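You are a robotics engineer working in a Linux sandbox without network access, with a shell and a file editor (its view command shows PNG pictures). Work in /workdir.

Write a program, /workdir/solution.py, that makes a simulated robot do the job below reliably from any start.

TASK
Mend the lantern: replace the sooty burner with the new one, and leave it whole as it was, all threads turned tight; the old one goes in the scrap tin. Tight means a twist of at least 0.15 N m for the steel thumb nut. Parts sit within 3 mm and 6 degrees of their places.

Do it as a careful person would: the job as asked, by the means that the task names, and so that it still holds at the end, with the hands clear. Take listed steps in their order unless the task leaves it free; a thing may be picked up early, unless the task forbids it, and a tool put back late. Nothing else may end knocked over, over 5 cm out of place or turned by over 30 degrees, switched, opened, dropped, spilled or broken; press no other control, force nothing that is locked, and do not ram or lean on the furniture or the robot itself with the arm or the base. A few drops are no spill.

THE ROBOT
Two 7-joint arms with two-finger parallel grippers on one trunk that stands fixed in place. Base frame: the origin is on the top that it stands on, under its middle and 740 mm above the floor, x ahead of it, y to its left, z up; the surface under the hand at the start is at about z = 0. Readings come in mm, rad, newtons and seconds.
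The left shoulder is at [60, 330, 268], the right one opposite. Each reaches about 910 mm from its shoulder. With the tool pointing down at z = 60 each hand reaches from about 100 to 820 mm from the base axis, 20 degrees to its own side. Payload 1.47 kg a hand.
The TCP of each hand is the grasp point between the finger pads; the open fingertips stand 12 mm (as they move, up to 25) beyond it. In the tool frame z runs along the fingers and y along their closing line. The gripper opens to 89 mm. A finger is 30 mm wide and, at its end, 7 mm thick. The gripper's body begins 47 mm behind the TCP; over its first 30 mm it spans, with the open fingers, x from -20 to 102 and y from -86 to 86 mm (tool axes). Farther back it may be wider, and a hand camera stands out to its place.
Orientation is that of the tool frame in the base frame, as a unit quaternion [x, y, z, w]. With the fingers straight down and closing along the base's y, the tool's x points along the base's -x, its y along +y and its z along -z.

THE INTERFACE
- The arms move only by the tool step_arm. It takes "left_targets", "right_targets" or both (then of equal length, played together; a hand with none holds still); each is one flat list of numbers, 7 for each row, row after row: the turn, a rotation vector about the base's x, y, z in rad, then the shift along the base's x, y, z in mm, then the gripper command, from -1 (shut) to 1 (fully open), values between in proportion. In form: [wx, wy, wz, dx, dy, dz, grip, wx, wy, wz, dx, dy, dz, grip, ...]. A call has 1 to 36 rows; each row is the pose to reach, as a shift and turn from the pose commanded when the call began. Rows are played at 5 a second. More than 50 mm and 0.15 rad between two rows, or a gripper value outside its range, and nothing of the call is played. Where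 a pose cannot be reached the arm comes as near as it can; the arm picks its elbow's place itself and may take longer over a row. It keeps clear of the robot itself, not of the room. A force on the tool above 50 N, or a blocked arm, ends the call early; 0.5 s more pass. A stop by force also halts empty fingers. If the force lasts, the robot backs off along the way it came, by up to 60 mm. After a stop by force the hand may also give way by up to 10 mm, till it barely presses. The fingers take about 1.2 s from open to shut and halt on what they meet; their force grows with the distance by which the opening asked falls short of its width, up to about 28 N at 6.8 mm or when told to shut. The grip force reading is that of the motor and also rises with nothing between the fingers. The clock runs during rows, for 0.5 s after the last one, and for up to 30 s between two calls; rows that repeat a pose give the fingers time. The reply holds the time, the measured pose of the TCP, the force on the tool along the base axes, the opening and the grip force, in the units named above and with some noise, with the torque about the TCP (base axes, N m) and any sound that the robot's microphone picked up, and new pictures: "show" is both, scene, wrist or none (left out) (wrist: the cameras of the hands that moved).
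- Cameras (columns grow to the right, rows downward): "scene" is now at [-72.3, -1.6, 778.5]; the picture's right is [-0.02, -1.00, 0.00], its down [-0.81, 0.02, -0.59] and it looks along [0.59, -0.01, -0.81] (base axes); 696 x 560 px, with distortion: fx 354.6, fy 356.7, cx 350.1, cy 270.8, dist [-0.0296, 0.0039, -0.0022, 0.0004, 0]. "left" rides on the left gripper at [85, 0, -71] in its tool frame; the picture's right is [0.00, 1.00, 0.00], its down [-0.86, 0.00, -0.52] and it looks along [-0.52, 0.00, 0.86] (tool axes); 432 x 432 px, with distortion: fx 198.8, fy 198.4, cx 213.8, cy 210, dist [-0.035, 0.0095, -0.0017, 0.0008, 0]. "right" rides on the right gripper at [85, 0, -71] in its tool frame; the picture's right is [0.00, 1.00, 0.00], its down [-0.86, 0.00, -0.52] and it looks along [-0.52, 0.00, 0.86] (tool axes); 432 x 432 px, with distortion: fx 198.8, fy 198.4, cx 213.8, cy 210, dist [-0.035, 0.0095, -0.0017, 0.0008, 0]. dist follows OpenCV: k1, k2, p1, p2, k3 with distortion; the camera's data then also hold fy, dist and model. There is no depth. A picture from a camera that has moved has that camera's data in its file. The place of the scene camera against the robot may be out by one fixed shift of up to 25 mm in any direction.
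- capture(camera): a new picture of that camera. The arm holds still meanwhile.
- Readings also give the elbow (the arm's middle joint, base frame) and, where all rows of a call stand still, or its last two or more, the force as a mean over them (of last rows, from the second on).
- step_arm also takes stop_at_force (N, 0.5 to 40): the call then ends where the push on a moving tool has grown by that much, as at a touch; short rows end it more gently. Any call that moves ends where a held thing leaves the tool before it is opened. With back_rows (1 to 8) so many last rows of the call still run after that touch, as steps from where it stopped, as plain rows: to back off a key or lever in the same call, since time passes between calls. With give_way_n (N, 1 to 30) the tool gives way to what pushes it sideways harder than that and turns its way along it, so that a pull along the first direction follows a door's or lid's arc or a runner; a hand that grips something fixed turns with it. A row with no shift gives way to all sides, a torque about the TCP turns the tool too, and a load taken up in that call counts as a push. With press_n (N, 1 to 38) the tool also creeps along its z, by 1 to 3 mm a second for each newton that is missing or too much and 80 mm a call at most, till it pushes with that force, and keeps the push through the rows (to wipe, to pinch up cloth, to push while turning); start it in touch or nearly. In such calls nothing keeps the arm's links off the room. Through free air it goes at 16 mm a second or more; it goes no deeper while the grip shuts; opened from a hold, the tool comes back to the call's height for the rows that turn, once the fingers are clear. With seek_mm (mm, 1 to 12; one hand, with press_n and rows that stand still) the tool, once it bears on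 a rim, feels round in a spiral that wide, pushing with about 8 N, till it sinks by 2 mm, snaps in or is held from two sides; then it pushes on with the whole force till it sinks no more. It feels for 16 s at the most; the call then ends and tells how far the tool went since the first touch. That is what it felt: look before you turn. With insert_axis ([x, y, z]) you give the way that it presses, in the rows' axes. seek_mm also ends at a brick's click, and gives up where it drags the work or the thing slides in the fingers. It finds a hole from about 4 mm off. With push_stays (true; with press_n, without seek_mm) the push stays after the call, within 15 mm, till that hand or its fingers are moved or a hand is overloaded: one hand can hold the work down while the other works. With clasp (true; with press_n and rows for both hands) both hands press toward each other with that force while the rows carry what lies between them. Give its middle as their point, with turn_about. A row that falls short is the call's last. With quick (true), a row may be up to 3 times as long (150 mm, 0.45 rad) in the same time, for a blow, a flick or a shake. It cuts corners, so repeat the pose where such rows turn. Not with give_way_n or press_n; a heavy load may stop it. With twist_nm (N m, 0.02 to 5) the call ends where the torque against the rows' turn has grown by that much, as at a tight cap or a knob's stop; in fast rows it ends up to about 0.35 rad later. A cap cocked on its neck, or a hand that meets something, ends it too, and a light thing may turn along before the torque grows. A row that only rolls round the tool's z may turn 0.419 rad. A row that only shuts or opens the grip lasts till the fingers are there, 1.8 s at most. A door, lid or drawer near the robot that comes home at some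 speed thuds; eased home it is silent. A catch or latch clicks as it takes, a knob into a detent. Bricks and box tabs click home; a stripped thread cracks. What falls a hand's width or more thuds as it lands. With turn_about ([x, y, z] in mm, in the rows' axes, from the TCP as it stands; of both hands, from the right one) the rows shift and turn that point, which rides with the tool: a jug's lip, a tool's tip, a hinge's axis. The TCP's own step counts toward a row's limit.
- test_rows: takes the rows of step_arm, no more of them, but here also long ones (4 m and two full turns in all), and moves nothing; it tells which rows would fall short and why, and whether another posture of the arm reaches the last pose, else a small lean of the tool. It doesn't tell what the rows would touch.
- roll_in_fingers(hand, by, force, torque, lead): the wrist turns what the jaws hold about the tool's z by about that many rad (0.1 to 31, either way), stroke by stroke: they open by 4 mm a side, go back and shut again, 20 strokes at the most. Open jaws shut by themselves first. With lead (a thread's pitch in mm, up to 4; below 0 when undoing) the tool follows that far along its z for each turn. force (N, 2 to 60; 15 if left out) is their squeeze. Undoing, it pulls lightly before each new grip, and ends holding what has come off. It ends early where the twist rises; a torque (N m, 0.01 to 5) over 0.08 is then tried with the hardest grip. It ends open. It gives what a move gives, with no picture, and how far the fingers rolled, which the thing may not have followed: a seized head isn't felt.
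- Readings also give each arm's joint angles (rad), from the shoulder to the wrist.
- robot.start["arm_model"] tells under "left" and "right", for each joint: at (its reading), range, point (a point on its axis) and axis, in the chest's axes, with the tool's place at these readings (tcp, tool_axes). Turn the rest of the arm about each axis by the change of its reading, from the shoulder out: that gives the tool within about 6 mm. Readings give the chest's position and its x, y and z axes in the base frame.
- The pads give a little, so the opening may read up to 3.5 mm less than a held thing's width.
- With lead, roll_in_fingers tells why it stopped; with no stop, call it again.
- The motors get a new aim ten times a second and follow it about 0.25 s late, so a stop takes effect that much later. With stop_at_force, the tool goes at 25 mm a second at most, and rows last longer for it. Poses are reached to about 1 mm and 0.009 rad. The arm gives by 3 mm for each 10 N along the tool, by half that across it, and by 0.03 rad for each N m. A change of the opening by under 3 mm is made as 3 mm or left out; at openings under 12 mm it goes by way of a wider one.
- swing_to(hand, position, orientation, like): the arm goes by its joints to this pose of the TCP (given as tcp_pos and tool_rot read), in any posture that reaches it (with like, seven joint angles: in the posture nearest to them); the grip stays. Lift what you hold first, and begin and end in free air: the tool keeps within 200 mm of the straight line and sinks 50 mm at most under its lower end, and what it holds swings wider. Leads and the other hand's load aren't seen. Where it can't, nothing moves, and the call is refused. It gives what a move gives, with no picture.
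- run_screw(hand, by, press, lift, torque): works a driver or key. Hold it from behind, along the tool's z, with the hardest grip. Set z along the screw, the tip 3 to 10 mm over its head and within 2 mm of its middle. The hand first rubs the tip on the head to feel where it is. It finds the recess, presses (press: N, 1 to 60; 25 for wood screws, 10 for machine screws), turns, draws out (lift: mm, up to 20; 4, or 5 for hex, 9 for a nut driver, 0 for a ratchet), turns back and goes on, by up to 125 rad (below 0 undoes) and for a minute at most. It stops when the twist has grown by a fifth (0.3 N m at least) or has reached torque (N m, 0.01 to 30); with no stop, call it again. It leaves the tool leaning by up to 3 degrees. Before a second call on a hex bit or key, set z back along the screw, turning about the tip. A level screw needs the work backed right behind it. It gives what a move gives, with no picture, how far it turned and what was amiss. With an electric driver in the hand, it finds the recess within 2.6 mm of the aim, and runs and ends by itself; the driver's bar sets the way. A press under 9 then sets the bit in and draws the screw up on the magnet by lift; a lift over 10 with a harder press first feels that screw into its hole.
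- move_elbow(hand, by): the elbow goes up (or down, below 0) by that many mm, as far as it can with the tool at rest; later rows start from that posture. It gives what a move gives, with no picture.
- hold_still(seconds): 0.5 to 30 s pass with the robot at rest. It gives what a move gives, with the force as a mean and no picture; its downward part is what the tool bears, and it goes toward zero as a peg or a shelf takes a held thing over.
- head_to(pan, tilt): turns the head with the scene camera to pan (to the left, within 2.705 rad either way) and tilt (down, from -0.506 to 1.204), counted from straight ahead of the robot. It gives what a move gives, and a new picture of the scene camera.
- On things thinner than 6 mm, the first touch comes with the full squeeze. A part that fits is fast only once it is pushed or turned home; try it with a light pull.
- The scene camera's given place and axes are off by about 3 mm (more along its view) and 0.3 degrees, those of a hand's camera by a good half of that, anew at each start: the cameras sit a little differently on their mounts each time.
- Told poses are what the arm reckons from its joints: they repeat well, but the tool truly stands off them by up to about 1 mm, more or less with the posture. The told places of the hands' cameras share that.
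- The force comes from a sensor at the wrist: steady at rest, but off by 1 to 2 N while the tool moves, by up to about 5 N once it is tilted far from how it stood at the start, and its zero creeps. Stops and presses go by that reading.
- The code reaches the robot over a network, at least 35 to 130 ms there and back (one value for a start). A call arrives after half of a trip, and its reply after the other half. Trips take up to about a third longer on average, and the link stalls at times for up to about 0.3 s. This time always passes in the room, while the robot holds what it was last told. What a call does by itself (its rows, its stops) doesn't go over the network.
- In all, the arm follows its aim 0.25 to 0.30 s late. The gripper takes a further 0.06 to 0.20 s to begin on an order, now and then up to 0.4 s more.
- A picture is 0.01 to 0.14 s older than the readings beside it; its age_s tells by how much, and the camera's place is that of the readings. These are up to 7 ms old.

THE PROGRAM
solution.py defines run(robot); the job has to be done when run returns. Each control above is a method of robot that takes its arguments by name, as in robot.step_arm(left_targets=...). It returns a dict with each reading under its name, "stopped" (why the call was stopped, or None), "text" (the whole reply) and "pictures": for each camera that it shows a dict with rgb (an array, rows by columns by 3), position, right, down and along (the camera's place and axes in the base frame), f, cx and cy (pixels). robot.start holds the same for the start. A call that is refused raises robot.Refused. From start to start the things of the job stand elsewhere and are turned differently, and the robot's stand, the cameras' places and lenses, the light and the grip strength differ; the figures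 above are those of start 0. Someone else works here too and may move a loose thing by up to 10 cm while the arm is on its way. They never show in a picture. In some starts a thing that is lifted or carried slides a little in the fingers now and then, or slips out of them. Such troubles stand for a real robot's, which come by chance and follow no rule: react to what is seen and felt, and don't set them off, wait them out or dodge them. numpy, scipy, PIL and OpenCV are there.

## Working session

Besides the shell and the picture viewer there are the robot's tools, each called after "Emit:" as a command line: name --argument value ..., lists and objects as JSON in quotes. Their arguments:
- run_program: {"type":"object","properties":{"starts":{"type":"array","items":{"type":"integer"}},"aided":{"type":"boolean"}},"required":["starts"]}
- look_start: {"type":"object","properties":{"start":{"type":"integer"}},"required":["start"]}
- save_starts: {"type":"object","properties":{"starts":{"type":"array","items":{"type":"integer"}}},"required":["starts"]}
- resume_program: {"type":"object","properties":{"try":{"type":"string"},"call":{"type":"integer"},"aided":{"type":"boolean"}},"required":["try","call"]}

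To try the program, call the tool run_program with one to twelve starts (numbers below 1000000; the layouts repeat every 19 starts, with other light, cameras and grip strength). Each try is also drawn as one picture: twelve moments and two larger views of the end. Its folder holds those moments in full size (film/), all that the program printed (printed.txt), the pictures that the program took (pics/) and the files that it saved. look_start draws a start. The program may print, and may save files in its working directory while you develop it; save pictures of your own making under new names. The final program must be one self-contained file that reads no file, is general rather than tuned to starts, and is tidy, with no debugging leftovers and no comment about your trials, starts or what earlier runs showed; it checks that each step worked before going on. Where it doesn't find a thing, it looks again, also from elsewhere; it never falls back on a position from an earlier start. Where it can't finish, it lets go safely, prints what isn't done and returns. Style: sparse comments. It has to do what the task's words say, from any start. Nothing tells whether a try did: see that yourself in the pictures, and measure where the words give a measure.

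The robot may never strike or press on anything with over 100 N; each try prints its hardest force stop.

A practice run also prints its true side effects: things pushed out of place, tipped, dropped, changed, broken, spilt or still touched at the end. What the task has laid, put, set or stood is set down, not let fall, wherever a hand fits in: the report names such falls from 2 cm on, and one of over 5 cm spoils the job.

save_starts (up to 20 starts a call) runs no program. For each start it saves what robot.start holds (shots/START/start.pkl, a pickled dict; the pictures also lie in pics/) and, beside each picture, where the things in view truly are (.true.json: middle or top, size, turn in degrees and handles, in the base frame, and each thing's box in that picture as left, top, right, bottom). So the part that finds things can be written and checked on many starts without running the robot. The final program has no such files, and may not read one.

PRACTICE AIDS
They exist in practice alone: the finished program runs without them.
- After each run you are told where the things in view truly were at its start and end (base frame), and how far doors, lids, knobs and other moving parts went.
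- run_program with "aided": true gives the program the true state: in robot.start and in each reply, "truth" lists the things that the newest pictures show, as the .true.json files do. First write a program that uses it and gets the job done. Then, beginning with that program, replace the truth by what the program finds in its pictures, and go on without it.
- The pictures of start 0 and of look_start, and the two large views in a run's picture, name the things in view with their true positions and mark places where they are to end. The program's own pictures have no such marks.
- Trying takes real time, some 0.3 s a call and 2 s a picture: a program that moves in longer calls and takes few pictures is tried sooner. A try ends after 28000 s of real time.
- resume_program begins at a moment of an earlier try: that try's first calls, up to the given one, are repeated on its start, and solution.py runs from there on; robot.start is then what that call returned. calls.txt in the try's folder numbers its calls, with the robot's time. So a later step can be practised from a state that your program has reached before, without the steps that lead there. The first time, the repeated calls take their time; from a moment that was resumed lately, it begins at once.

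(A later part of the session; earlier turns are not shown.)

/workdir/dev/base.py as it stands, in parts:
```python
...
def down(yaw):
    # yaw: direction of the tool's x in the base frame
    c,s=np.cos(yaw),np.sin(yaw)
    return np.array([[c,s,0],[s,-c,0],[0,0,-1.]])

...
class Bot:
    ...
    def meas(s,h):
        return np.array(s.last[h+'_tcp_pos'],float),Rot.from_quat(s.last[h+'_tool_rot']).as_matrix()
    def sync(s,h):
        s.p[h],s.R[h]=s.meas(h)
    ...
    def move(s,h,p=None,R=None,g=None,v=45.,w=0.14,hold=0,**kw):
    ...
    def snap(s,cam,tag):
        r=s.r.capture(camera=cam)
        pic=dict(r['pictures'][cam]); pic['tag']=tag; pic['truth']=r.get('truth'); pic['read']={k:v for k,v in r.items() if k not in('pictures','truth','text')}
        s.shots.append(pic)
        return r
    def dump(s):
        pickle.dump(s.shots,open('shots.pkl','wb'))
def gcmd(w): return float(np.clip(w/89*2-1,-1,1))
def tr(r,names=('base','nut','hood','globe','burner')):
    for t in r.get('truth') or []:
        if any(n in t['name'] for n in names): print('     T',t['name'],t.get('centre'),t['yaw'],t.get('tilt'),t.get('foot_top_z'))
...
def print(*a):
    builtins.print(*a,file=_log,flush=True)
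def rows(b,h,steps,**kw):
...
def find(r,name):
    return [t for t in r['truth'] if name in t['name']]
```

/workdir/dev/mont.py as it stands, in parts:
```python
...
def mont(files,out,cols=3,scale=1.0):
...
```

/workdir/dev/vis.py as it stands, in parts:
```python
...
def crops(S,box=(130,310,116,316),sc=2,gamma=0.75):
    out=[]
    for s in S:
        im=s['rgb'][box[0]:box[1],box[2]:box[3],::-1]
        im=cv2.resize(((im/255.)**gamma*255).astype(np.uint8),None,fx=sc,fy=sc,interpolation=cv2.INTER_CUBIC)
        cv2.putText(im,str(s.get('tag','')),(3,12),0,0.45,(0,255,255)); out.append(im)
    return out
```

```bash
cd /workdir && cut -c1-190 runs/016_start17/log.txt | grep -v '>>' | sed 's/T=\[[^]]*\]//' && python - <<'E'
import sys,pickle; sys.path.insert(0,'dev')
from vis import *; from mont import mont
S=pickle.load(open('runs/016_start17/shots.pkl','rb'))
mont(crops(S,(60,340,76,356),1.5),'dev/a.png',5)
E
```

```text
     T lantern base [506.0, -82.0, 84.0] -180.0 0 [0.0, 167.0]
     T new burner [489.0, 98.0, 21.0] -136.0 0 [0.0, 42.0]
     T lantern globe [507.0, -82.0, 100.0] -180.0 0 [50.0, 150.0]
     T lantern hood [561.0, -280.0, 34.0] 180.0 0 [0.0, 68.0]
     T steel thumb nut [441.0, -260.0, 8.0] 23.0 0 [0.0, 15.0]
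     T steel thumb nut [380.0, -260.0, 8.0] 22.0 0 [0.0, 15.0]
     T sooty burner [506.0, -75.0, 57.0] -180.0 0 [36.0, 78.0]
[ring] t=349.6 p=[559.5, -279.9, 71.9] yaw=0.1 F=[-0.4, -0.4, -0.6]  w=4.0 gf=26.3 
     T lantern base [506.0, -82.0, 84.0] -180.0 0 [0.0, 167.0]
     T new burner [489.0, 98.0, 21.0] -136.0 0 [0.0, 42.0]
     T lantern globe [507.0, -82.0, 100.0] -180.0 0 [50.0, 150.0]
     T lantern hood [556.0, -274.0, 34.0] -170.0 0 [0.0, 68.0]
     T steel thumb nut [441.0, -260.0, 8.0] 23.0 0 [0.0, 15.0]
     T steel thumb nut [380.0, -260.0, 8.0] 22.0 0 [0.0, 15.0]
     T sooty burner [506.0, -75.0, 57.0] -180.0 0 [36.0, 78.0]
[(0, 0)] t=358.5 p=[506.1, -81.2, 213.2] yaw=0.1 F=[-0.3, 0.0, -0.7]  w=0.0 gf=22.3 
[(0, 0.7)] t=364.4 p=[506.2, -80.8, 212.6] yaw=0.1 F=[-0.5, 0.1, -0.7]  w=0.0 gf=23.2 
[(0, 1.4)] t=370.4 p=[506.0, -79.7, 213.0] yaw=0.1 F=[0.1, 0.3, -0.6]  w=0.0 gf=22.8 
[(0, 2.1)] t=376.3 p=[506.3, -79.5, 213.0] yaw=0.1 F=[-0.3, -0.4, -0.2]  w=0.0 gf=22.7 
[(0, -0.7)] t=382.3 p=[505.9, -82.2, 212.9] yaw=0.1 F=[0.0, 0.0, -0.7]  w=0.0 gf=22.4 
[(0, -1.4)] t=388.2 p=[506.3, -83.1, 213.3] yaw=0.1 F=[-0.7, -0.3, -0.9]  w=0.0 gf=22.3 
[(0, -2.1)] t=394.1 p=[506.5, -83.8, 213.5] yaw=0.1 F=[-0.2, 0.3, -0.6]  w=0.0 gf=22.3 
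[(0.7, 0)] t=400.1 p=[506.5, -81.9, 212.8] yaw=0.1 F=[-0.4, -0.1, -0.7]  w=0.0 gf=23.0 
[(1.4, 0)] t=406.1 p=[507.7, -81.7, 212.8] yaw=0.1 F=[0.2, 0.4, -0.6]  w=0.0 gf=22.5 
[(2.1, 0)] t=412.0 p=[508.4, -81.7, 213.3] yaw=0.1 F=[-0.3, 0.1, -0.7]  w=0.0 gf=22.0 
[(-0.7, 0)] t=418.0 p=[505.2, -81.6, 213.2] yaw=0.1 F=[-0.6, -0.2, -0.4]  w=0.0 gf=22.5 
[(-1.4, 0)] t=424.1 p=[504.7, -81.3, 212.8] yaw=0.1 F=[-0.4, -0.1, -0.7]  w=0.0 gf=22.7 
[(-2.1, 0)] t=430.0 p=[504.1, -81.3, 212.7] yaw=0.1 F=[-0.4, -0.2, -0.9]  w=0.0 gf=22.2 
[(0, 0)] t=435.9 p=[506.1, -81.5, 212.7] yaw=0.1 F=[0.0, -0.4, -0.6]  w=0.0 gf=22.8 
     T lantern base [506.0, -82.0, 84.0] -180.0 0 [0.0, 167.0]
     T new burner [489.0, 98.0, 21.0] -136.0 0 [0.0, 42.0]
     T lantern globe [507.0, -82.0, 100.0] -180.0 0 [50.0, 150.0]
     T lantern hood [556.0, -274.0, 34.0] -170.0 0 [0.0, 68.0]
     T steel thumb nut [441.0, -260.0, 8.0] 23.0 0 [0.0, 15.0]
     T steel thumb nut [380.0, -260.0, 8.0] 22.0 0 [0.0, 15.0]
     T sooty burner [506.0, -75.0, 57.0] -180.0 0 [36.0, 78.0]
[final] t=440.9 p=[505.8, -81.4, 213.0] yaw=0.1 F=[-0.3, 0.0, -0.7]  w=0.0 gf=22.6 
     T lantern base [506.0, -82.0, 84.0] -180.0 0 [0.0, 167.0]
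     T new burner [489.0, 98.0, 21.0] -136.0 0 [0.0, 42.0]
     T lantern globe [507.0, -82.0, 100.0] -180.0 0 [50.0, 150.0]
     T lantern hood [556.0, -274.0, 34.0] -170.0 0 [0.0, 68.0]
     T steel thumb nut [441.0, -260.0, 8.0] 23.0 0 [0.0, 15.0]
     T steel thumb nut [380.0, -260.0, 8.0] 22.0 0 [0.0, 15.0]
     T sooty burner [506.0, -75.0, 57.0] -180.0 0 [36.0, 78.0]
     T lantern base [506.0, -82.0, 84.0] -180.0 0 [0.0, 167.0]
     T new burner [489.0, 98.0, 21.0] -136.0 0 [0.0, 42.0]
     T lantern globe [507.0, -82.0, 100.0] -180.0 0 [50.0, 150.0]
     T lantern hood [556.0, -274.0, 34.0] -170.0 0 [0.0, 68.0]
     T steel thumb nut [441.0, -260.0, 8.0] 23.0 0 [0.0, 15.0]
     T steel thumb nut [380.0, -260.0, 8.0] 22.0 0 [0.0, 15.0]
     T sooty burner [506.0, -75.0, 57.0] -180.0 0 [36.0, 78.0]
[nut] t=448.9 p=[440.0, -259.8, 29.6] yaw=-0.2 F=[-0.3, 0.1, -0.7]  w=22.4 gf=28.0 
     T lantern base [506.0, -82.0, 84.0] -180.0 0 [0.0, 167.0]
     T new burner [489.0, 98.0, 21.0] -136.0 0 [0.0, 42.0]
     T lantern globe [507.0, -82.0, 100.0] -180.0 0 [50.0, 150.0]
     T lantern hood [556.0, -274.0, 34.0] -170.0 0 [0.0, 68.0]
     T steel thumb nut [455.0, -81.0, 193.0] 23.0 0 [186.0, 201.0]
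     T steel thumb nut [380.0, -260.0, 8.0] 22.0 0 [0.0, 15.0]
     T sooty burner [506.0, -75.0, 57.0] -180.0 0 [36.0, 78.0]
[(0, 0)] t=457.0 p=[454.1, -81.5, 191.5] yaw=-0.2 F=[-2.5, -0.9, 0.3]  w=22.4 gf=28.0 stopped in row 12 (right hand): the force on the tool changed by as much as was as
[up] t=458.1 p=[453.5, -80.6, 192.3] yaw=-0.2 F=[-1.2, 0.8, -1.2]  w=22.1 gf=28.0 stopped in row 3 (right hand): the force on the tool changed by as much as was asked; t
[(0, 0.7)] t=461.1 p=[454.6, -81.1, 196.4] yaw=-0.2 F=[-1.1, -0.4, -0.7]  w=22.1 gf=28.1 stopped in row 8 (right hand): the force on the tool changed by as much as was a
[(0, 1.4)] t=465.2 p=[454.9, -79.0, 196.8] yaw=0.3 F=[-0.9, -0.2, -0.2]  w=22.1 gf=28.0 stopped in row 8 (right hand): the force on the tool changed by as much as was ask
[(0, 2.1)] t=469.2 p=[453.9, -78.4, 196.6] yaw=-0.2 F=[-0.2, 0.1, -0.5]  w=22.1 gf=27.5 stopped in row 7 (right hand): the force on the tool changed by as much as was a
[(0, 3)] t=473.3 p=[454.1, -79.0, 196.9] yaw=0.3 F=[-0.6, -0.3, -0.2]  w=22.1 gf=28.0 stopped in row 8 (right hand): the force on the tool changed by as much as was asked
[(0, -0.7)] t=477.5 p=[454.0, -81.3, 196.2] yaw=-0.2 F=[-0.9, -0.3, -0.5]  w=22.1 gf=27.2 stopped in row 9 (right hand): the force on the tool changed by as much as was 
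[(0, -1.4)] t=481.6 p=[454.1, -82.3, 196.8] yaw=-0.2 F=[-0.5, -0.2, -0.2]  w=22.1 gf=27.8 stopped in row 8 (right hand): the force on the tool changed by as much as was 
[(0, -2.1)] t=485.6 p=[454.4, -83.4, 196.7] yaw=0.5 F=[-0.6, -0.2, -0.3]  w=22.1 gf=27.8 stopped in row 8 (right hand): the force on the tool changed by as much as was a
[(0, -3)] t=489.8 p=[454.6, -84.1, 196.8] yaw=-0.1 F=[-0.9, -0.4, -0.1]  w=22.1 gf=27.8 stopped in row 8 (right hand): the force on the tool changed by as much as was as
[(0.7, 0)] t=494.0 p=[454.2, -81.0, 196.1] yaw=-0.1 F=[-0.7, -0.1, -0.7]  w=22.1 gf=27.7 stopped in row 8 (right hand): the force on the tool changed by as much as was a
[(1.4, 0)] t=498.1 p=[455.6, -80.9, 196.7] yaw=-0.1 F=[-0.5, -0.4, -0.1]  w=22.1 gf=27.8 stopped in row 8 (right hand): the force on the tool changed by as much as was a
[(2.1, 0)] t=502.2 p=[456.9, -81.1, 196.7] yaw=-0.1 F=[-0.5, -0.3, -0.2]  w=22.1 gf=27.4 stopped in row 8 (right hand): the force on the tool changed by as much as was a
[(3, 0)] t=506.4 p=[456.7, -81.3, 196.7] yaw=0.3 F=[0.0, -0.1, -0.3]  w=22.1 gf=27.3 stopped in row 8 (right hand): the force on the tool changed by as much as was asked
[(-0.7, 0)] t=511.2 p=[453.4, -80.4, 191.6] yaw=-0.1 F=[-2.2, -0.8, -0.4]  w=22.1 gf=28.1 stopped in row 12 (right hand): the force on the tool changed by as much as was
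[up] t=512.2 p=[453.3, -80.4, 191.9] yaw=-0.1 F=[-0.6, 0.4, -1.0]  w=22.1 gf=28.1 stopped in row 2 (right hand): the force on the tool changed by as much as was asked; t
[(-1.4, 0)] t=515.5 p=[453.2, -80.7, 195.7] yaw=-0.1 F=[-0.4, -0.1, -0.9]  w=22.1 gf=27.4 stopped in row 9 (right hand): the force on the tool changed by as much as was 
[(-2.1, 0)] t=520.1 p=[452.7, -81.1, 195.5] yaw=-0.1 F=[-0.3, -0.1, -1.0]  w=22.1 gf=28.0 stopped in row 9 (right hand): the force on the tool changed by as much as was 
[(-3, 0)] t=524.5 p=[450.4, -81.4, 196.6] yaw=-0.1 F=[-0.1, -0.2, -0.5]  w=22.1 gf=27.9 stopped in row 8 (right hand): the force on the tool changed by as much as was ask
[(0, 0)] t=528.5 p=[455.2, -80.8, 196.7] yaw=0.5 F=[-0.6, -0.3, -0.1]  w=22.1 gf=28.2 stopped in row 8 (right hand): the force on the tool changed by as much as was aske
     T lantern base [505.0, -81.0, 84.0] 180.0 0 [0.0, 167.0]
     T new burner [489.0, 98.0, 21.0] -136.0 0 [0.0, 42.0]
     T lantern globe [506.0, -80.0, 100.0] 180.0 0 [50.0, 150.0]
     T lantern hood [556.0, -274.0, 34.0] -170.0 0 [0.0, 68.0]
     T steel thumb nut [455.0, -81.0, 180.0] 23.0 1 [172.0, 188.0]
     T steel thumb nut [380.0, -260.0, 8.0] 22.0 0 [0.0, 15.0]
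     T sooty burner [505.0, -74.0, 57.0] 180.0 0 [36.0, 78.0]
```

View /workdir/dev/a.png

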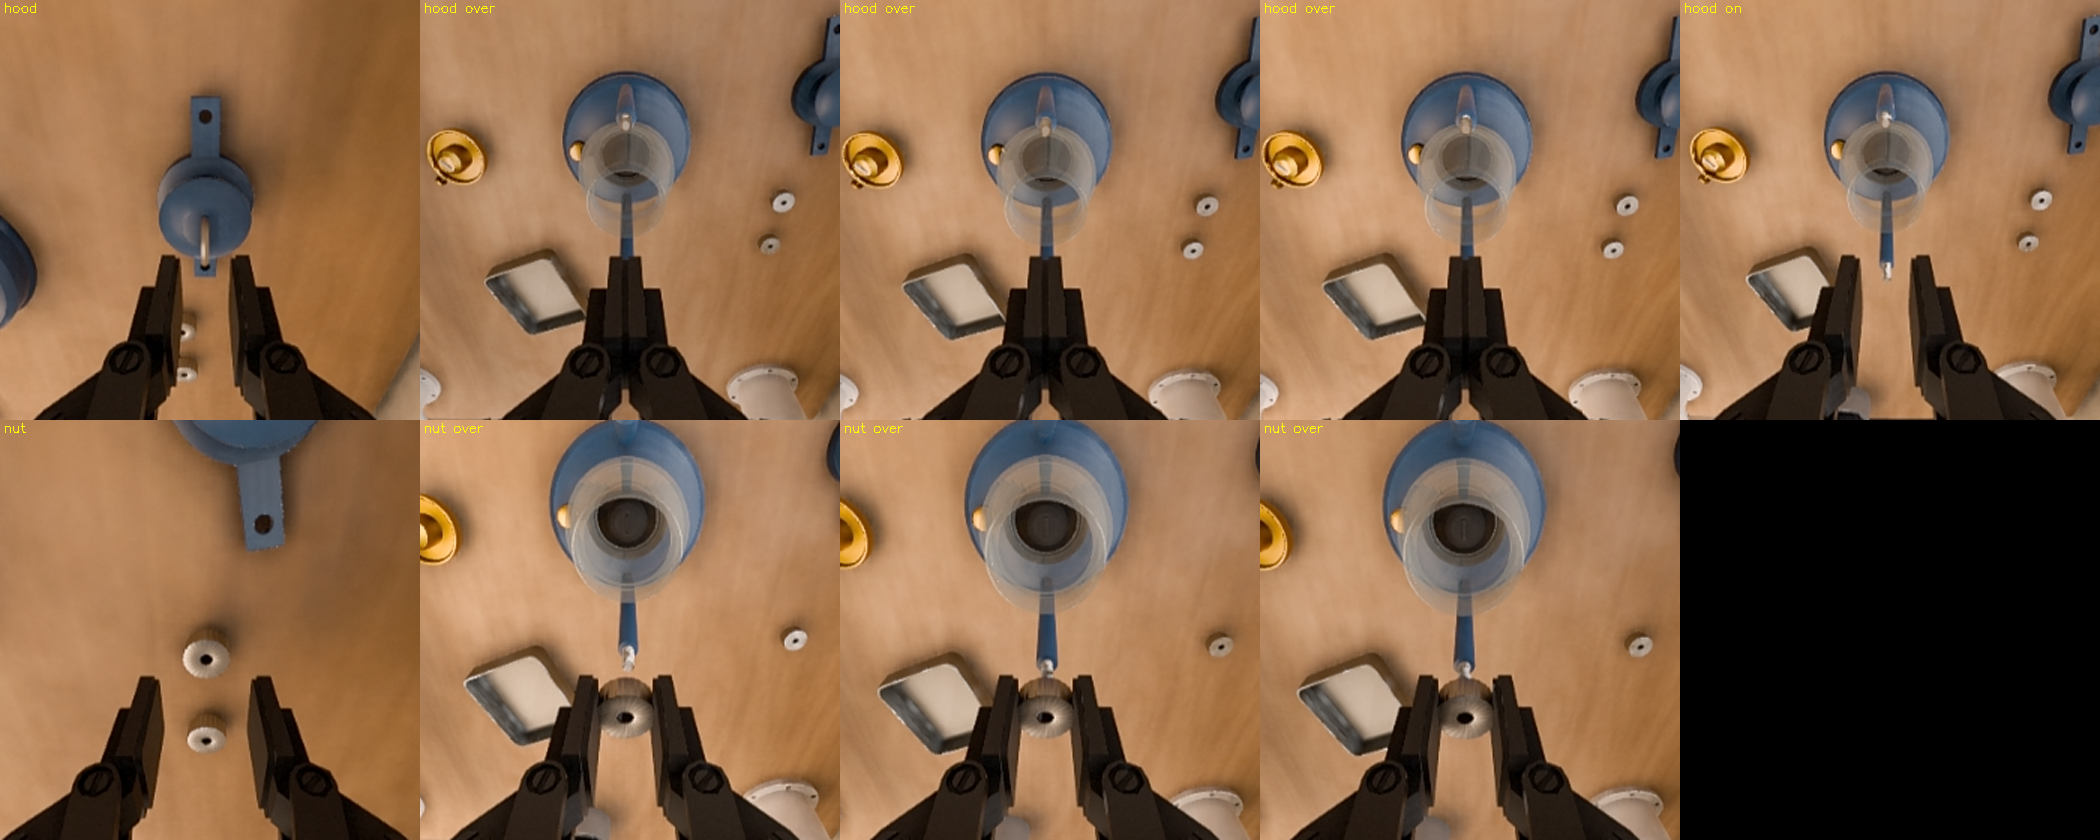

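```bash
cd /workdir && sed -n 134,150p runs/016_start17/calls.txt | cut -c1-260; head -12 runs/016_start17/calls.txt | cut -c1-260; cat > dev/e16.py <<'E'
def sb(b,h,tag):
    l=b.last
    print(tag,l['t'],l[h+'_tcp_pos'],'cmd',np.round(b.p[h],1),l[h+'_contact_force'],l[h+'_gripper_width'],(l['stopped'] or '')[:110])
    for ln in l['text'].split('\n'):
        if not ln.startswith(('left_','right_','chest','head pan','t:','stopped')) and 'joints allow' not in ln and 'so far' not in ln: print('   >>',ln)
def run(robot):
    b=Bot(robot); h='right'
    try:
        L=np.array([506.2,-81.5,0])
        b.move(h,L+[0,0,250],down(0),g=gcmd(20))
        b.move(h,[560,-280,250])
        for k in range(3):
            b.move(h,[560,-280,110],g=gcmd(20),hold=1); r=b.snap(h,'hood'); tr(r,('hood',))
            H=find(r,'hood')[0]; P=H['centre'][:2]
            b.move(h,[*P,72],down(np.radians(H['yaw']+180)),hold=1); b.move(h,g=-1); sb(b,h,'ring')
            b.move(h,[*P,82],v=5); sb(b,h,'up')
            b.move(h,[*P,245],v=25); sb(b,h,'up')
            if b.last[h+'_gripper_width']>2: break
        b.move(h,L+[0,0,245],down(0),hold=1); tr(b.snap(h,'hood over'),('hood',))
        b.move(h,L+[0,0,236],hold=1); b.snap(h,'hood over')
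        for d in ((0,0),(0,0.8),(0,1.6),(0,-0.8),(0,-1.6),(0.8,0),(1.6,0),(-0.8,0),(-1.6,0)):
            b.move(h,L+[*d,236],hold=2)
            b.move(h,L+[*d,213],v=1.5,stop_at_force=2); sb(b,h,d)
            p=b.p[h].copy(); p[2]=236; 
            b.move(h,p,down(0),v=10)
        tr(b.snap(h,'hood over'),('hood','base','globe'))
        b.move(h,L+[1.2,1.2,236],hold=2)
        b.move(h,L+[1.2,1.2,213],v=1.5,stop_at_force=2); sb(b,h,'final')
        b.move(h,hold=3,press_n=3,seek_mm=3); b.sync(h); sb(b,h,'seek'); print(b.last['stopped'])
        b.move(h,g=gcmd(20)); b.move(h,L+[0,0,250],down(0),hold=1); tr(b.snap(h,'hood on'),('hood','base','globe'))
        b.move(h,[440,-260,250],g=gcmd(36)); b.move(h,[440.5,-260,70],hold=1)
        b.move(h,[440.5,-260,30],hold=1); b.move(h,g=-1); sb(b,h,'nut')
        b.move(h,[440,-260,215]); N=L+[-52,0.0,0]; b.move(h,N+[0,-40,215]); b.move(h,N+[0,0,215],hold=1); tr(b.snap(h,'nut over'),('nut',))
        b.move(h,N+[0,0,202],hold=1); b.snap(h,'nut over')
        for mode in ('seek','own'):
          for d in ((0,1.5),(1.5,0),(-1.2,-1.2)):
            b.move(h,N+[*d,202],hold=2); sb(b,h,'over')
            b.move(h,N+[*d,186],v=1,stop_at_force=1.5); sb(b,h,d)
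            if mode=='seek':
                b.move(h,hold=3,press_n=3,seek_mm=3); b.sync(h); sb(b,h,'seek'); print(b.last['stopped'])
            else:
                a=np.sqrt(np.arange(1,33)/32)*6*np.pi; p=b.p[h].copy()
                st=[(p,b.R[h],-1)]*2+[(p+[t/9*np.cos(t),t/9*np.sin(t),0],b.R[h],-1) for t in a]
                for k in range(0,34,6):
                    rows(b,h,[(np.r_[s[0][:2],b.p[h][2]],s[1],s[2]) for s in st[k:k+6]],press_n=2.5); sb(b,h,'own')
                    if b.last[h+'_tcp_pos'][2]<194.5: break
                b.sync(h)
            tr(b.snap(h,'nut in'),('nut','base'))
            p=b.p[h].copy(); p[2]=202
            b.move(h,p,down(0),v=2); sb(b,h,'up')
        tr(b.snap(h,'nut over'))
    finally:
        b.dump()
E
cat dev/base.py dev/e16.py > solution.py
```

```text
134 340.9 s step_arm
135 341.0 s capture
136 344.0 s step_arm
137 345.6 s step_arm
138 347.1 s step_arm
139 347.2 s capture
140 348.2 s step_arm
141 349.6 s step_arm
142 350.7 s step_arm
143 352.6 s step_arm
144 352.7 s capture
145 353.7 s step_arm
146 353.7 s capture
147 354.7 s step_arm
148 358.5 s step_arm
149 359.7 s step_arm
150 360.7 s step_arm
1 3.0 s step_arm
2 5.8 s step_arm
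3 8.8 s step_arm
4 10.3 s step_arm
5 10.4 s capture
6 12.0 s step_arm
7 12.0 s capture
8 13.2 s step_arm
9 13.3 s capture
10 15.8 s step_arm
11 15.9 s capture
12 19.9 s step_arm
```

Emit:
resume_program --try "010_start17" --call 135 --aided true

```text
start 17: the program ran to its end; ended at 511 s after 87 calls; force stops 0; side effects: lan nut0 is still touched; picture: runs/017_start17/film.png
truly, at the start (base frame, mm): lantern base middle [506.0, -82.0, 84.0], turned 179.0 degrees; new burner middle [489.0, 98.0, 21.0], turned -136.0 degrees; lantern globe middle [506.0, -82.0, 100.0], turned 179.0 degrees; lantern hood middle [506.0, -82.0, 178.0], turned 179.0 degrees; steel thumb nut middle [558.0, -83.0, 163.0], turned 179.0 degrees; steel thumb nut middle [454.0, -81.0, 163.0], turned 179.0 degrees; sooty burner middle [506.0, -75.0, 57.0], turned 179.0 degrees; lan scrap top [300.0, 37.0, 4.0], turned -158.0 degrees; scrap tin middle [300.0, 37.0, 14.0], turned -158.0 degrees
truly, at the end (base frame, mm): lantern base middle [497.0, -77.0, 84.0], turned 176.0 degrees; new burner middle [489.0, 98.0, 21.0], turned -136.0 degrees; lantern globe middle [498.0, -77.0, 100.0], turned 176.0 degrees; lantern hood middle [498.0, -77.0, 178.0], turned 176.0 degrees; steel thumb nut middle [455.0, -82.0, 180.0], turned 22.0 degrees; steel thumb nut middle [380.0, -260.0, 8.0], turned 22.0 degrees; sooty burner middle [498.0, -71.0, 57.0], turned 176.0 degrees; lan scrap top [300.0, 37.0, 4.0], turned -158.0 degrees; scrap tin middle [300.0, 37.0, 14.0], turned -158.0 degrees
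```

```bash
cd /workdir && sed 's/stopped in row \([0-9]*\) (right hand): the force on the tool changed.*/STOP\1/' runs/017_start17/log.txt | cut -c1-300
```

```text
     T lantern hood [561.0, -280.0, 34.0] 180.0 0 [0.0, 68.0]
ring 349.6 [560.7, -279.5, 72.1] cmd [ 561. -280.   72.] [-0.2, -0.3, -0.5] 4.0 
up 350.5 [560.5, -279.5, 82.0] cmd [ 561. -280.   82.] [-0.4, -0.1, -1.5] 4.0 
up 352.5 [560.4, -280.0, 245.5] cmd [ 561. -280.  245.] [0.2, -0.1, -1.5] 4.0 
     T lantern hood [506.0, -81.0, 207.0] -180.0 0 [173.0, 241.0]
(0, 0) 360.4 [506.5, -80.7, 216.3] cmd [506.5 -80.7 216.3] [0.0, 0.1, -0.2] 4.0 STOP16
(0, 0.8) 366.3 [506.3, -81.1, 216.3] cmd [506.3 -81.1 216.3] [0.2, 0.4, -0.5] 4.0 STOP16
(0, 1.6) 369.9 [506.0, -80.1, 233.3] cmd [506.  -80.1 233.3] [0.3, 0.1, -0.2] 4.0 STOP4
(0, -0.8) 375.7 [506.2, -82.0, 216.2] cmd [506.2 -82.  216.2] [-0.1, 0.0, -0.3] 4.0 STOP16
(0, -1.6) 379.2 [505.5, -82.7, 232.7] cmd [505.5 -82.7 232.7] [-0.5, 0.9, -0.8] 4.0 STOP4
(0.8, 0) 385.0 [507.3, -81.9, 216.4] cmd [507.3 -81.9 216.4] [0.1, -0.2, -0.3] 4.0 STOP16
(1.6, 0) 388.6 [507.9, -81.9, 232.8] cmd [507.9 -81.9 232.8] [-1.2, -0.1, -1.0] 4.0 STOP5
(-0.8, 0) 394.4 [505.7, -81.3, 216.2] cmd [505.7 -81.3 216.2] [-0.2, -0.2, -0.3] 4.0 STOP16
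(-1.6, 0) 397.9 [504.5, -81.3, 233.3] cmd [504.5 -81.3 233.3] [0.1, 0.0, -0.4] 4.0 STOP4
     T lantern base [506.0, -82.0, 84.0] -180.0 0 [0.0, 167.0]
     T lantern globe [506.0, -82.0, 100.0] -180.0 0 [50.0, 150.0]
     T lantern hood [504.0, -82.0, 197.0] 180.0 0 [163.0, 231.0]
final 403.7 [507.4, -81.0, 216.5] cmd [507.4 -81.  216.5] [-0.4, -0.1, -0.6] 4.0 STOP16
seek 420.9 [505.4, -84.4, 216.1] cmd [505.4 -84.4 216.1] [1.9, -0.8, 1.8] 4.0 
   >> the right tool went since the first touch: [-2.2, -3.2, -0.2]
None
     T lantern base [506.0, -84.0, 84.0] -180.0 0 [0.0, 167.0]
     T lantern globe [506.0, -84.0, 100.0] -180.0 0 [50.0, 150.0]
     T lantern hood [505.0, -85.0, 178.0] -179.0 0 [144.0, 212.0]
nut 429.6 [438.9, -258.7, 28.9] cmd [ 440.5 -260.    30. ] [-0.4, 0.1, -0.5] 22.4 
     T steel thumb nut [455.0, -81.0, 193.0] 22.0 1 [185.0, 200.0]
     T steel thumb nut [380.0, -260.0, 8.0] 22.0 0 [0.0, 15.0]
over 436.6 [453.4, -79.9, 200.6] cmd [454.2 -80.  202. ] [-0.5, -0.1, -0.8] 22.1 
(0, 1.5) 438.8 [453.7, -79.9, 195.7] cmd [453.7 -79.9 195.7] [-0.8, -0.5, -0.2] 22.1 STOP8
seek 455.9 [447.1, -77.0, 190.7] cmd [447.1 -77.  190.7] [-4.1, 0.1, 3.2] 22.1 
   >> the right tool went since the first touch: [-6.7, 2.7, -5.0]
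None
     T lantern base [501.0, -78.0, 84.0] 179.0 0 [0.0, 167.0]
     T steel thumb nut [449.0, -77.0, 169.0] 22.0 0 [162.0, 177.0]
     T steel thumb nut [380.0, -260.0, 8.0] 22.0 0 [0.0, 15.0]
up 458.6 [449.4, -76.7, 200.9] cmd [447.1 -77.  202. ] [-0.2, -0.2, -1.2] 22.1 
over 459.7 [457.5, -81.5, 201.1] cmd [455.7 -81.5 202. ] [-0.4, -0.4, -1.1] 22.1 
(1.5, 0) 462.6 [457.6, -81.5, 191.8] cmd [457.6 -81.5 191.8] [-0.7, -0.4, -0.2] 22.1 STOP12
seek 469.8 [459.8, -78.6, 184.6] cmd [459.8 -78.6 184.6] [-0.6, -0.5, 0.1] 22.1 stopped in row 4 (right hand): it sank and bears again, or is held from two sides; the commanded pose is now t
   >> the right tool went since the first touch: [2.2, 2.4, -7.2]
stopped in row 4 (right hand): it sank and bears again, or is held from two sides; the commanded pose is now the measured one
     T lantern base [500.0, -78.0, 84.0] 177.0 0 [0.0, 167.0]
     T steel thumb nut [462.0, -79.0, 164.0] 22.0 0 [156.0, 171.0]
     T steel thumb nut [380.0, -260.0, 8.0] 22.0 0 [0.0, 15.0]
up 472.2 [460.4, -78.5, 202.3] cmd [459.8 -78.6 202. ] [-0.5, 0.0, -1.0] 22.1 
over 473.4 [453.5, -82.9, 202.4] cmd [453.  -82.7 202. ] [0.0, 0.0, -0.9] 22.1 
(-1.2, -1.2) 476.5 [453.6, -82.8, 191.5] cmd [453.6 -82.8 191.5] [-0.2, 0.0, -0.1] 22.1 STOP13
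seek 484.2 [456.4, -82.1, 184.7] cmd [456.4 -82.1 184.7] [-0.7, -0.3, 0.2] 22.1 stopped in row 4 (right hand): it sank and bears again, or is held from two sides; the commanded pose is now t
   >> the right tool went since the first touch: [2.7, 0.6, -6.9]
stopped in row 4 (right hand): it sank and bears again, or is held from two sides; the commanded pose is now the measured one
     T lantern base [498.0, -78.0, 84.0] 176.0 0 [0.0, 167.0]
     T steel thumb nut [458.0, -82.0, 164.0] 22.0 0 [156.0, 171.0]
     T steel thumb nut [380.0, -260.0, 8.0] 22.0 0 [0.0, 15.0]
up 486.6 [456.5, -82.4, 202.1] cmd [456.4 -82.1 202. ] [-0.5, -0.2, -0.9] 22.1 
over 487.8 [455.0, -80.1, 201.7] cmd [454.2 -80.  202. ] [-0.4, 0.1, -1.0] 22.1 
(0, 1.5) 490.9 [454.9, -79.8, 191.5] cmd [454.9 -79.8 191.5] [-0.6, 0.0, -0.5] 22.1 STOP13
own 492.7 [455.0, -79.9, 191.5] cmd [455.6 -79.5 191.5] [-1.4, -0.8, 2.1] 22.1 
     T lantern base [498.0, -78.0, 84.0] 176.0 0 [0.0, 167.0]
     T steel thumb nut [457.0, -80.0, 170.0] 22.0 1 [163.0, 178.0]
     T steel thumb nut [380.0, -260.0, 8.0] 22.0 0 [0.0, 15.0]
up 494.5 [454.5, -80.1, 200.7] cmd [455.  -79.9 202. ] [-0.1, -0.3, -0.8] 22.1 
over 495.7 [455.8, -81.0, 200.9] cmd [455.7 -81.5 202. ] [-0.2, 0.1, -1.0] 22.1 
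(1.5, 0) 498.5 [456.0, -80.7, 191.4] cmd [456.  -80.7 191.4] [-0.4, -0.6, -0.2] 22.1 STOP11
own 500.3 [456.5, -81.1, 187.5] cmd [456.7 -80.4 191.4] [1.0, -1.5, -0.2] 22.1 
     T lantern base [498.0, -78.0, 84.0] 176.0 0 [0.0, 167.0]
     T steel thumb nut [458.0, -81.0, 166.0] 22.0 1 [159.0, 174.0]
     T steel thumb nut [380.0, -260.0, 8.0] 22.0 0 [0.0, 15.0]
up 502.6 [456.6, -81.1, 202.0] cmd [456.5 -81.1 202. ] [-0.4, -0.2, -1.1] 22.1 
over 503.8 [453.3, -82.6, 201.8] cmd [453.  -82.7 202. ] [-0.5, -0.5, -1.0] 22.1 
(-1.2, -1.2) 506.9 [452.8, -82.3, 191.6] cmd [452.8 -82.3 191.6] [-0.2, -0.6, -0.3] 22.1 STOP13
own 508.7 [453.0, -82.2, 191.6] cmd [453.5 -82.  191.6] [-0.5, -1.0, 1.8] 22.1 
     T lantern base [497.0, -77.0, 84.0] 176.0 0 [0.0, 167.0]
     T steel thumb nut [455.0, -82.0, 170.0] 22.0 1 [163.0, 178.0]
     T steel thumb nut [380.0, -260.0, 8.0] 22.0 0 [0.0, 15.0]
up 510.5 [453.4, -82.5, 200.8] cmd [453.  -82.2 202. ] [-0.2, -0.4, -0.9] 22.1 
     T lantern base [497.0, -77.0, 84.0] 176.0 0 [0.0, 167.0]
     T new burner [489.0, 98.0, 21.0] -136.0 0 [0.0, 42.0]
     T lantern globe [498.0, -77.0, 100.0] 176.0 0 [50.0, 150.0]
     T lantern hood [498.0, -77.0, 178.0] 176.0 0 [144.0, 212.0]
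     T steel thumb nut [455.0, -82.0, 180.0] 22.0 1 [172.0, 187.0]
     T steel thumb nut [380.0, -260.0, 8.0] 22.0 0 [0.0, 15.0]
     T sooty burner [498.0, -71.0, 57.0] 176.0 0 [36.0, 78.0]
```

```bash
cd /workdir
cat > dev/e17.py <<'E'
def sb(b,h,tag):
    l=b.last; R=b.meas(h)[1]
    print(tag,l['t'],np.round(l[h+'_tcp_pos']-b.p[h],1),'cmd',np.round(b.p[h],1),'rot',np.round(np.degrees(Rot.from_matrix(R@b.R[h].T).as_rotvec()),2),l.get(h+'_mean force') or l[h+'_contact_force'],l[h+'_torque'],l[h+'_gripper_width'],(l['stopped'] or '')[:110])
    for ln in l['text'].split('\n'):
        if not ln.startswith(('left_','right_','chest','head pan','t:','stopped')) and 'joints allow' not in ln and 'so far' not in ln: print('   >>',ln)
def run(robot):
    b=Bot(robot); h='right'
    try:
        L=np.array([506.2,-81.5,0])
        b.move(h,L+[0,0,250],down(0),g=gcmd(20))
        for k in range(3): b.move(h,hold=2); sb(b,h,'still')
        for k in range(6): b.move(h,b.p[h]+[0.2,0,0],hold=2); sb(b,h,'tiny')
        b.move(h,[560,-280,250]); P=[560.6,-280]
        b.move(h,[*P,72],hold=1); b.move(h,g=-1)
        b.move(h,[*P,82],v=5); b.move(h,[*P,245],v=25); sb(b,h,'up')
        b.move(h,L+[0,0,245],down(0),hold=1); b.move(h,L+[0,0,236],hold=1)
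        b.move(h,L+[0,0,213],v=1.5,stop_at_force=2); sb(b,h,'final')
        b.move(h,g=gcmd(20)); b.move(h,L+[0,0,250],down(0),hold=1); tr(b.snap(h,'hood on'),('hood','base','globe'))
        N=L+[-52,0.3,0]
        for a in (-45,0,45):
            b.move(h,N+[0,0,225],down(np.radians(a)),g=gcmd(34),hold=2); b.snap(h,'stud')
        b.move(h,[440,-260,250],down(0),g=gcmd(36)); b.move(h,[441,-260,70],hold=1)
        b.move(h,[441,-260,30],hold=1); b.move(h,g=-1); sb(b,h,'nut')
        b.move(h,[441,-260,40],v=5);b.move(h,[441,-260,215],v=25);  b.move(h,N+[0,-40,215]); b.move(h,N+[0,0,215],hold=1); tr(b.snap(h,'nut over'),('nut',))
        b.move(h,N+[0,0,199],hold=4); sb(b,h,'free')
        for d in ((0,3),(0,-3),(3,0),(-3,0),(0,2.2),(0,-2.2),(2.2,0),(-2.2,0),(0,1.5),(0,-1.5),(1.5,0),(-1.5,0),(0,.9),(0,-.9),(.9,0),(-.9,0),(0,0)):
            R=down(0); p=b.p[h].copy(); p[2]=199
            rows(b,h,[(p,R,-1)]*2+[(N+[*d,199],R,-1)]*2+[(N+[*d,z],R,-1) for z in (197.5,196.3,195.3,195.3,195.3,195.3)]); sb(b,h,d)
        tr(b.snap(h,'nut in'),('nut','base'))
        b.move(h,N+[0,0,186],v=0.7,stop_at_force=3); sb(b,h,'in')
        z=b.p[h][2]
        if z<194:
            D=lambda a: down(np.radians(a)); op=gcmd(28)
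            rows(b,h,[(N+[0,0,z-0.5],D(a),-1) for a in (0,22.5,45,45,45)]); sb(b,h,'back')
            rows(b,h,[(N+[0,0,z-0.7],D(a),-1) for a in (45,22.5,0,-22.5,-45,-45)],twist_nm=0.1); sb(b,h,'first')
            for k in range(40):
                z=max(z-0.25,186)
                rows(b,h,[(b.p[h],b.R[h],op)]+[(N+[0,0,z],D(a),op) for a in (-22.5,0,22.5,45)]+[(N+[0,0,z],D(45),-1)])
                rows(b,h,[(N+[0,0,z-0.5],D(a),-1) for a in (30,10,-10,-30,-45)],twist_nm=0.1); sb(b,h,k)
                if k%8==0: tr(b.snap(h,'nut in'),('nut',))
                if b.last['stopped']: break
        tr(b.snap(h,'nut over'))
    finally:
        b.dump()
E
cat dev/base.py dev/e17.py > solution.py
```

```text
(no output)
```

Emit:
resume_program --try "010_start17" --call 135 --aided true

```text
start 17: the program ran to its end; ended at 545 s after 108 calls; force stops 0; side effects: lan nut0 is still touched; picture: runs/018_start17/film.png
truly, at the start (base frame, mm): lantern base middle [506.0, -82.0, 84.0], turned 179.0 degrees; new burner middle [489.0, 98.0, 21.0], turned -136.0 degrees; lantern globe middle [506.0, -82.0, 100.0], turned 179.0 degrees; lantern hood middle [506.0, -82.0, 178.0], turned 179.0 degrees; steel thumb nut middle [558.0, -83.0, 163.0], turned 179.0 degrees; steel thumb nut middle [454.0, -81.0, 163.0], turned 179.0 degrees; sooty burner middle [506.0, -75.0, 57.0], turned 179.0 degrees; lan scrap top [300.0, 37.0, 4.0], turned -158.0 degrees; scrap tin middle [300.0, 37.0, 14.0], turned -158.0 degrees
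truly, at the end (base frame, mm): lantern base middle [432.0, -34.0, 84.0], turned -67.0 degrees; new burner middle [489.0, 98.0, 21.0], turned -136.0 degrees; lantern globe middle [432.0, -33.0, 100.0], turned -68.0 degrees; lantern hood middle [431.0, -33.0, 178.0], turned -67.0 degrees; steel thumb nut middle [452.0, -82.0, 163.0], turned 129.0 degrees; steel thumb nut middle [380.0, -260.0, 8.0], turned 22.0 degrees; sooty burner middle [427.0, -36.0, 57.0], turned -68.0 degrees; lan scrap top [300.0, 37.0, 4.0], turned -158.0 degrees; scrap tin middle [300.0, 37.0, 14.0], turned -158.0 degrees
```

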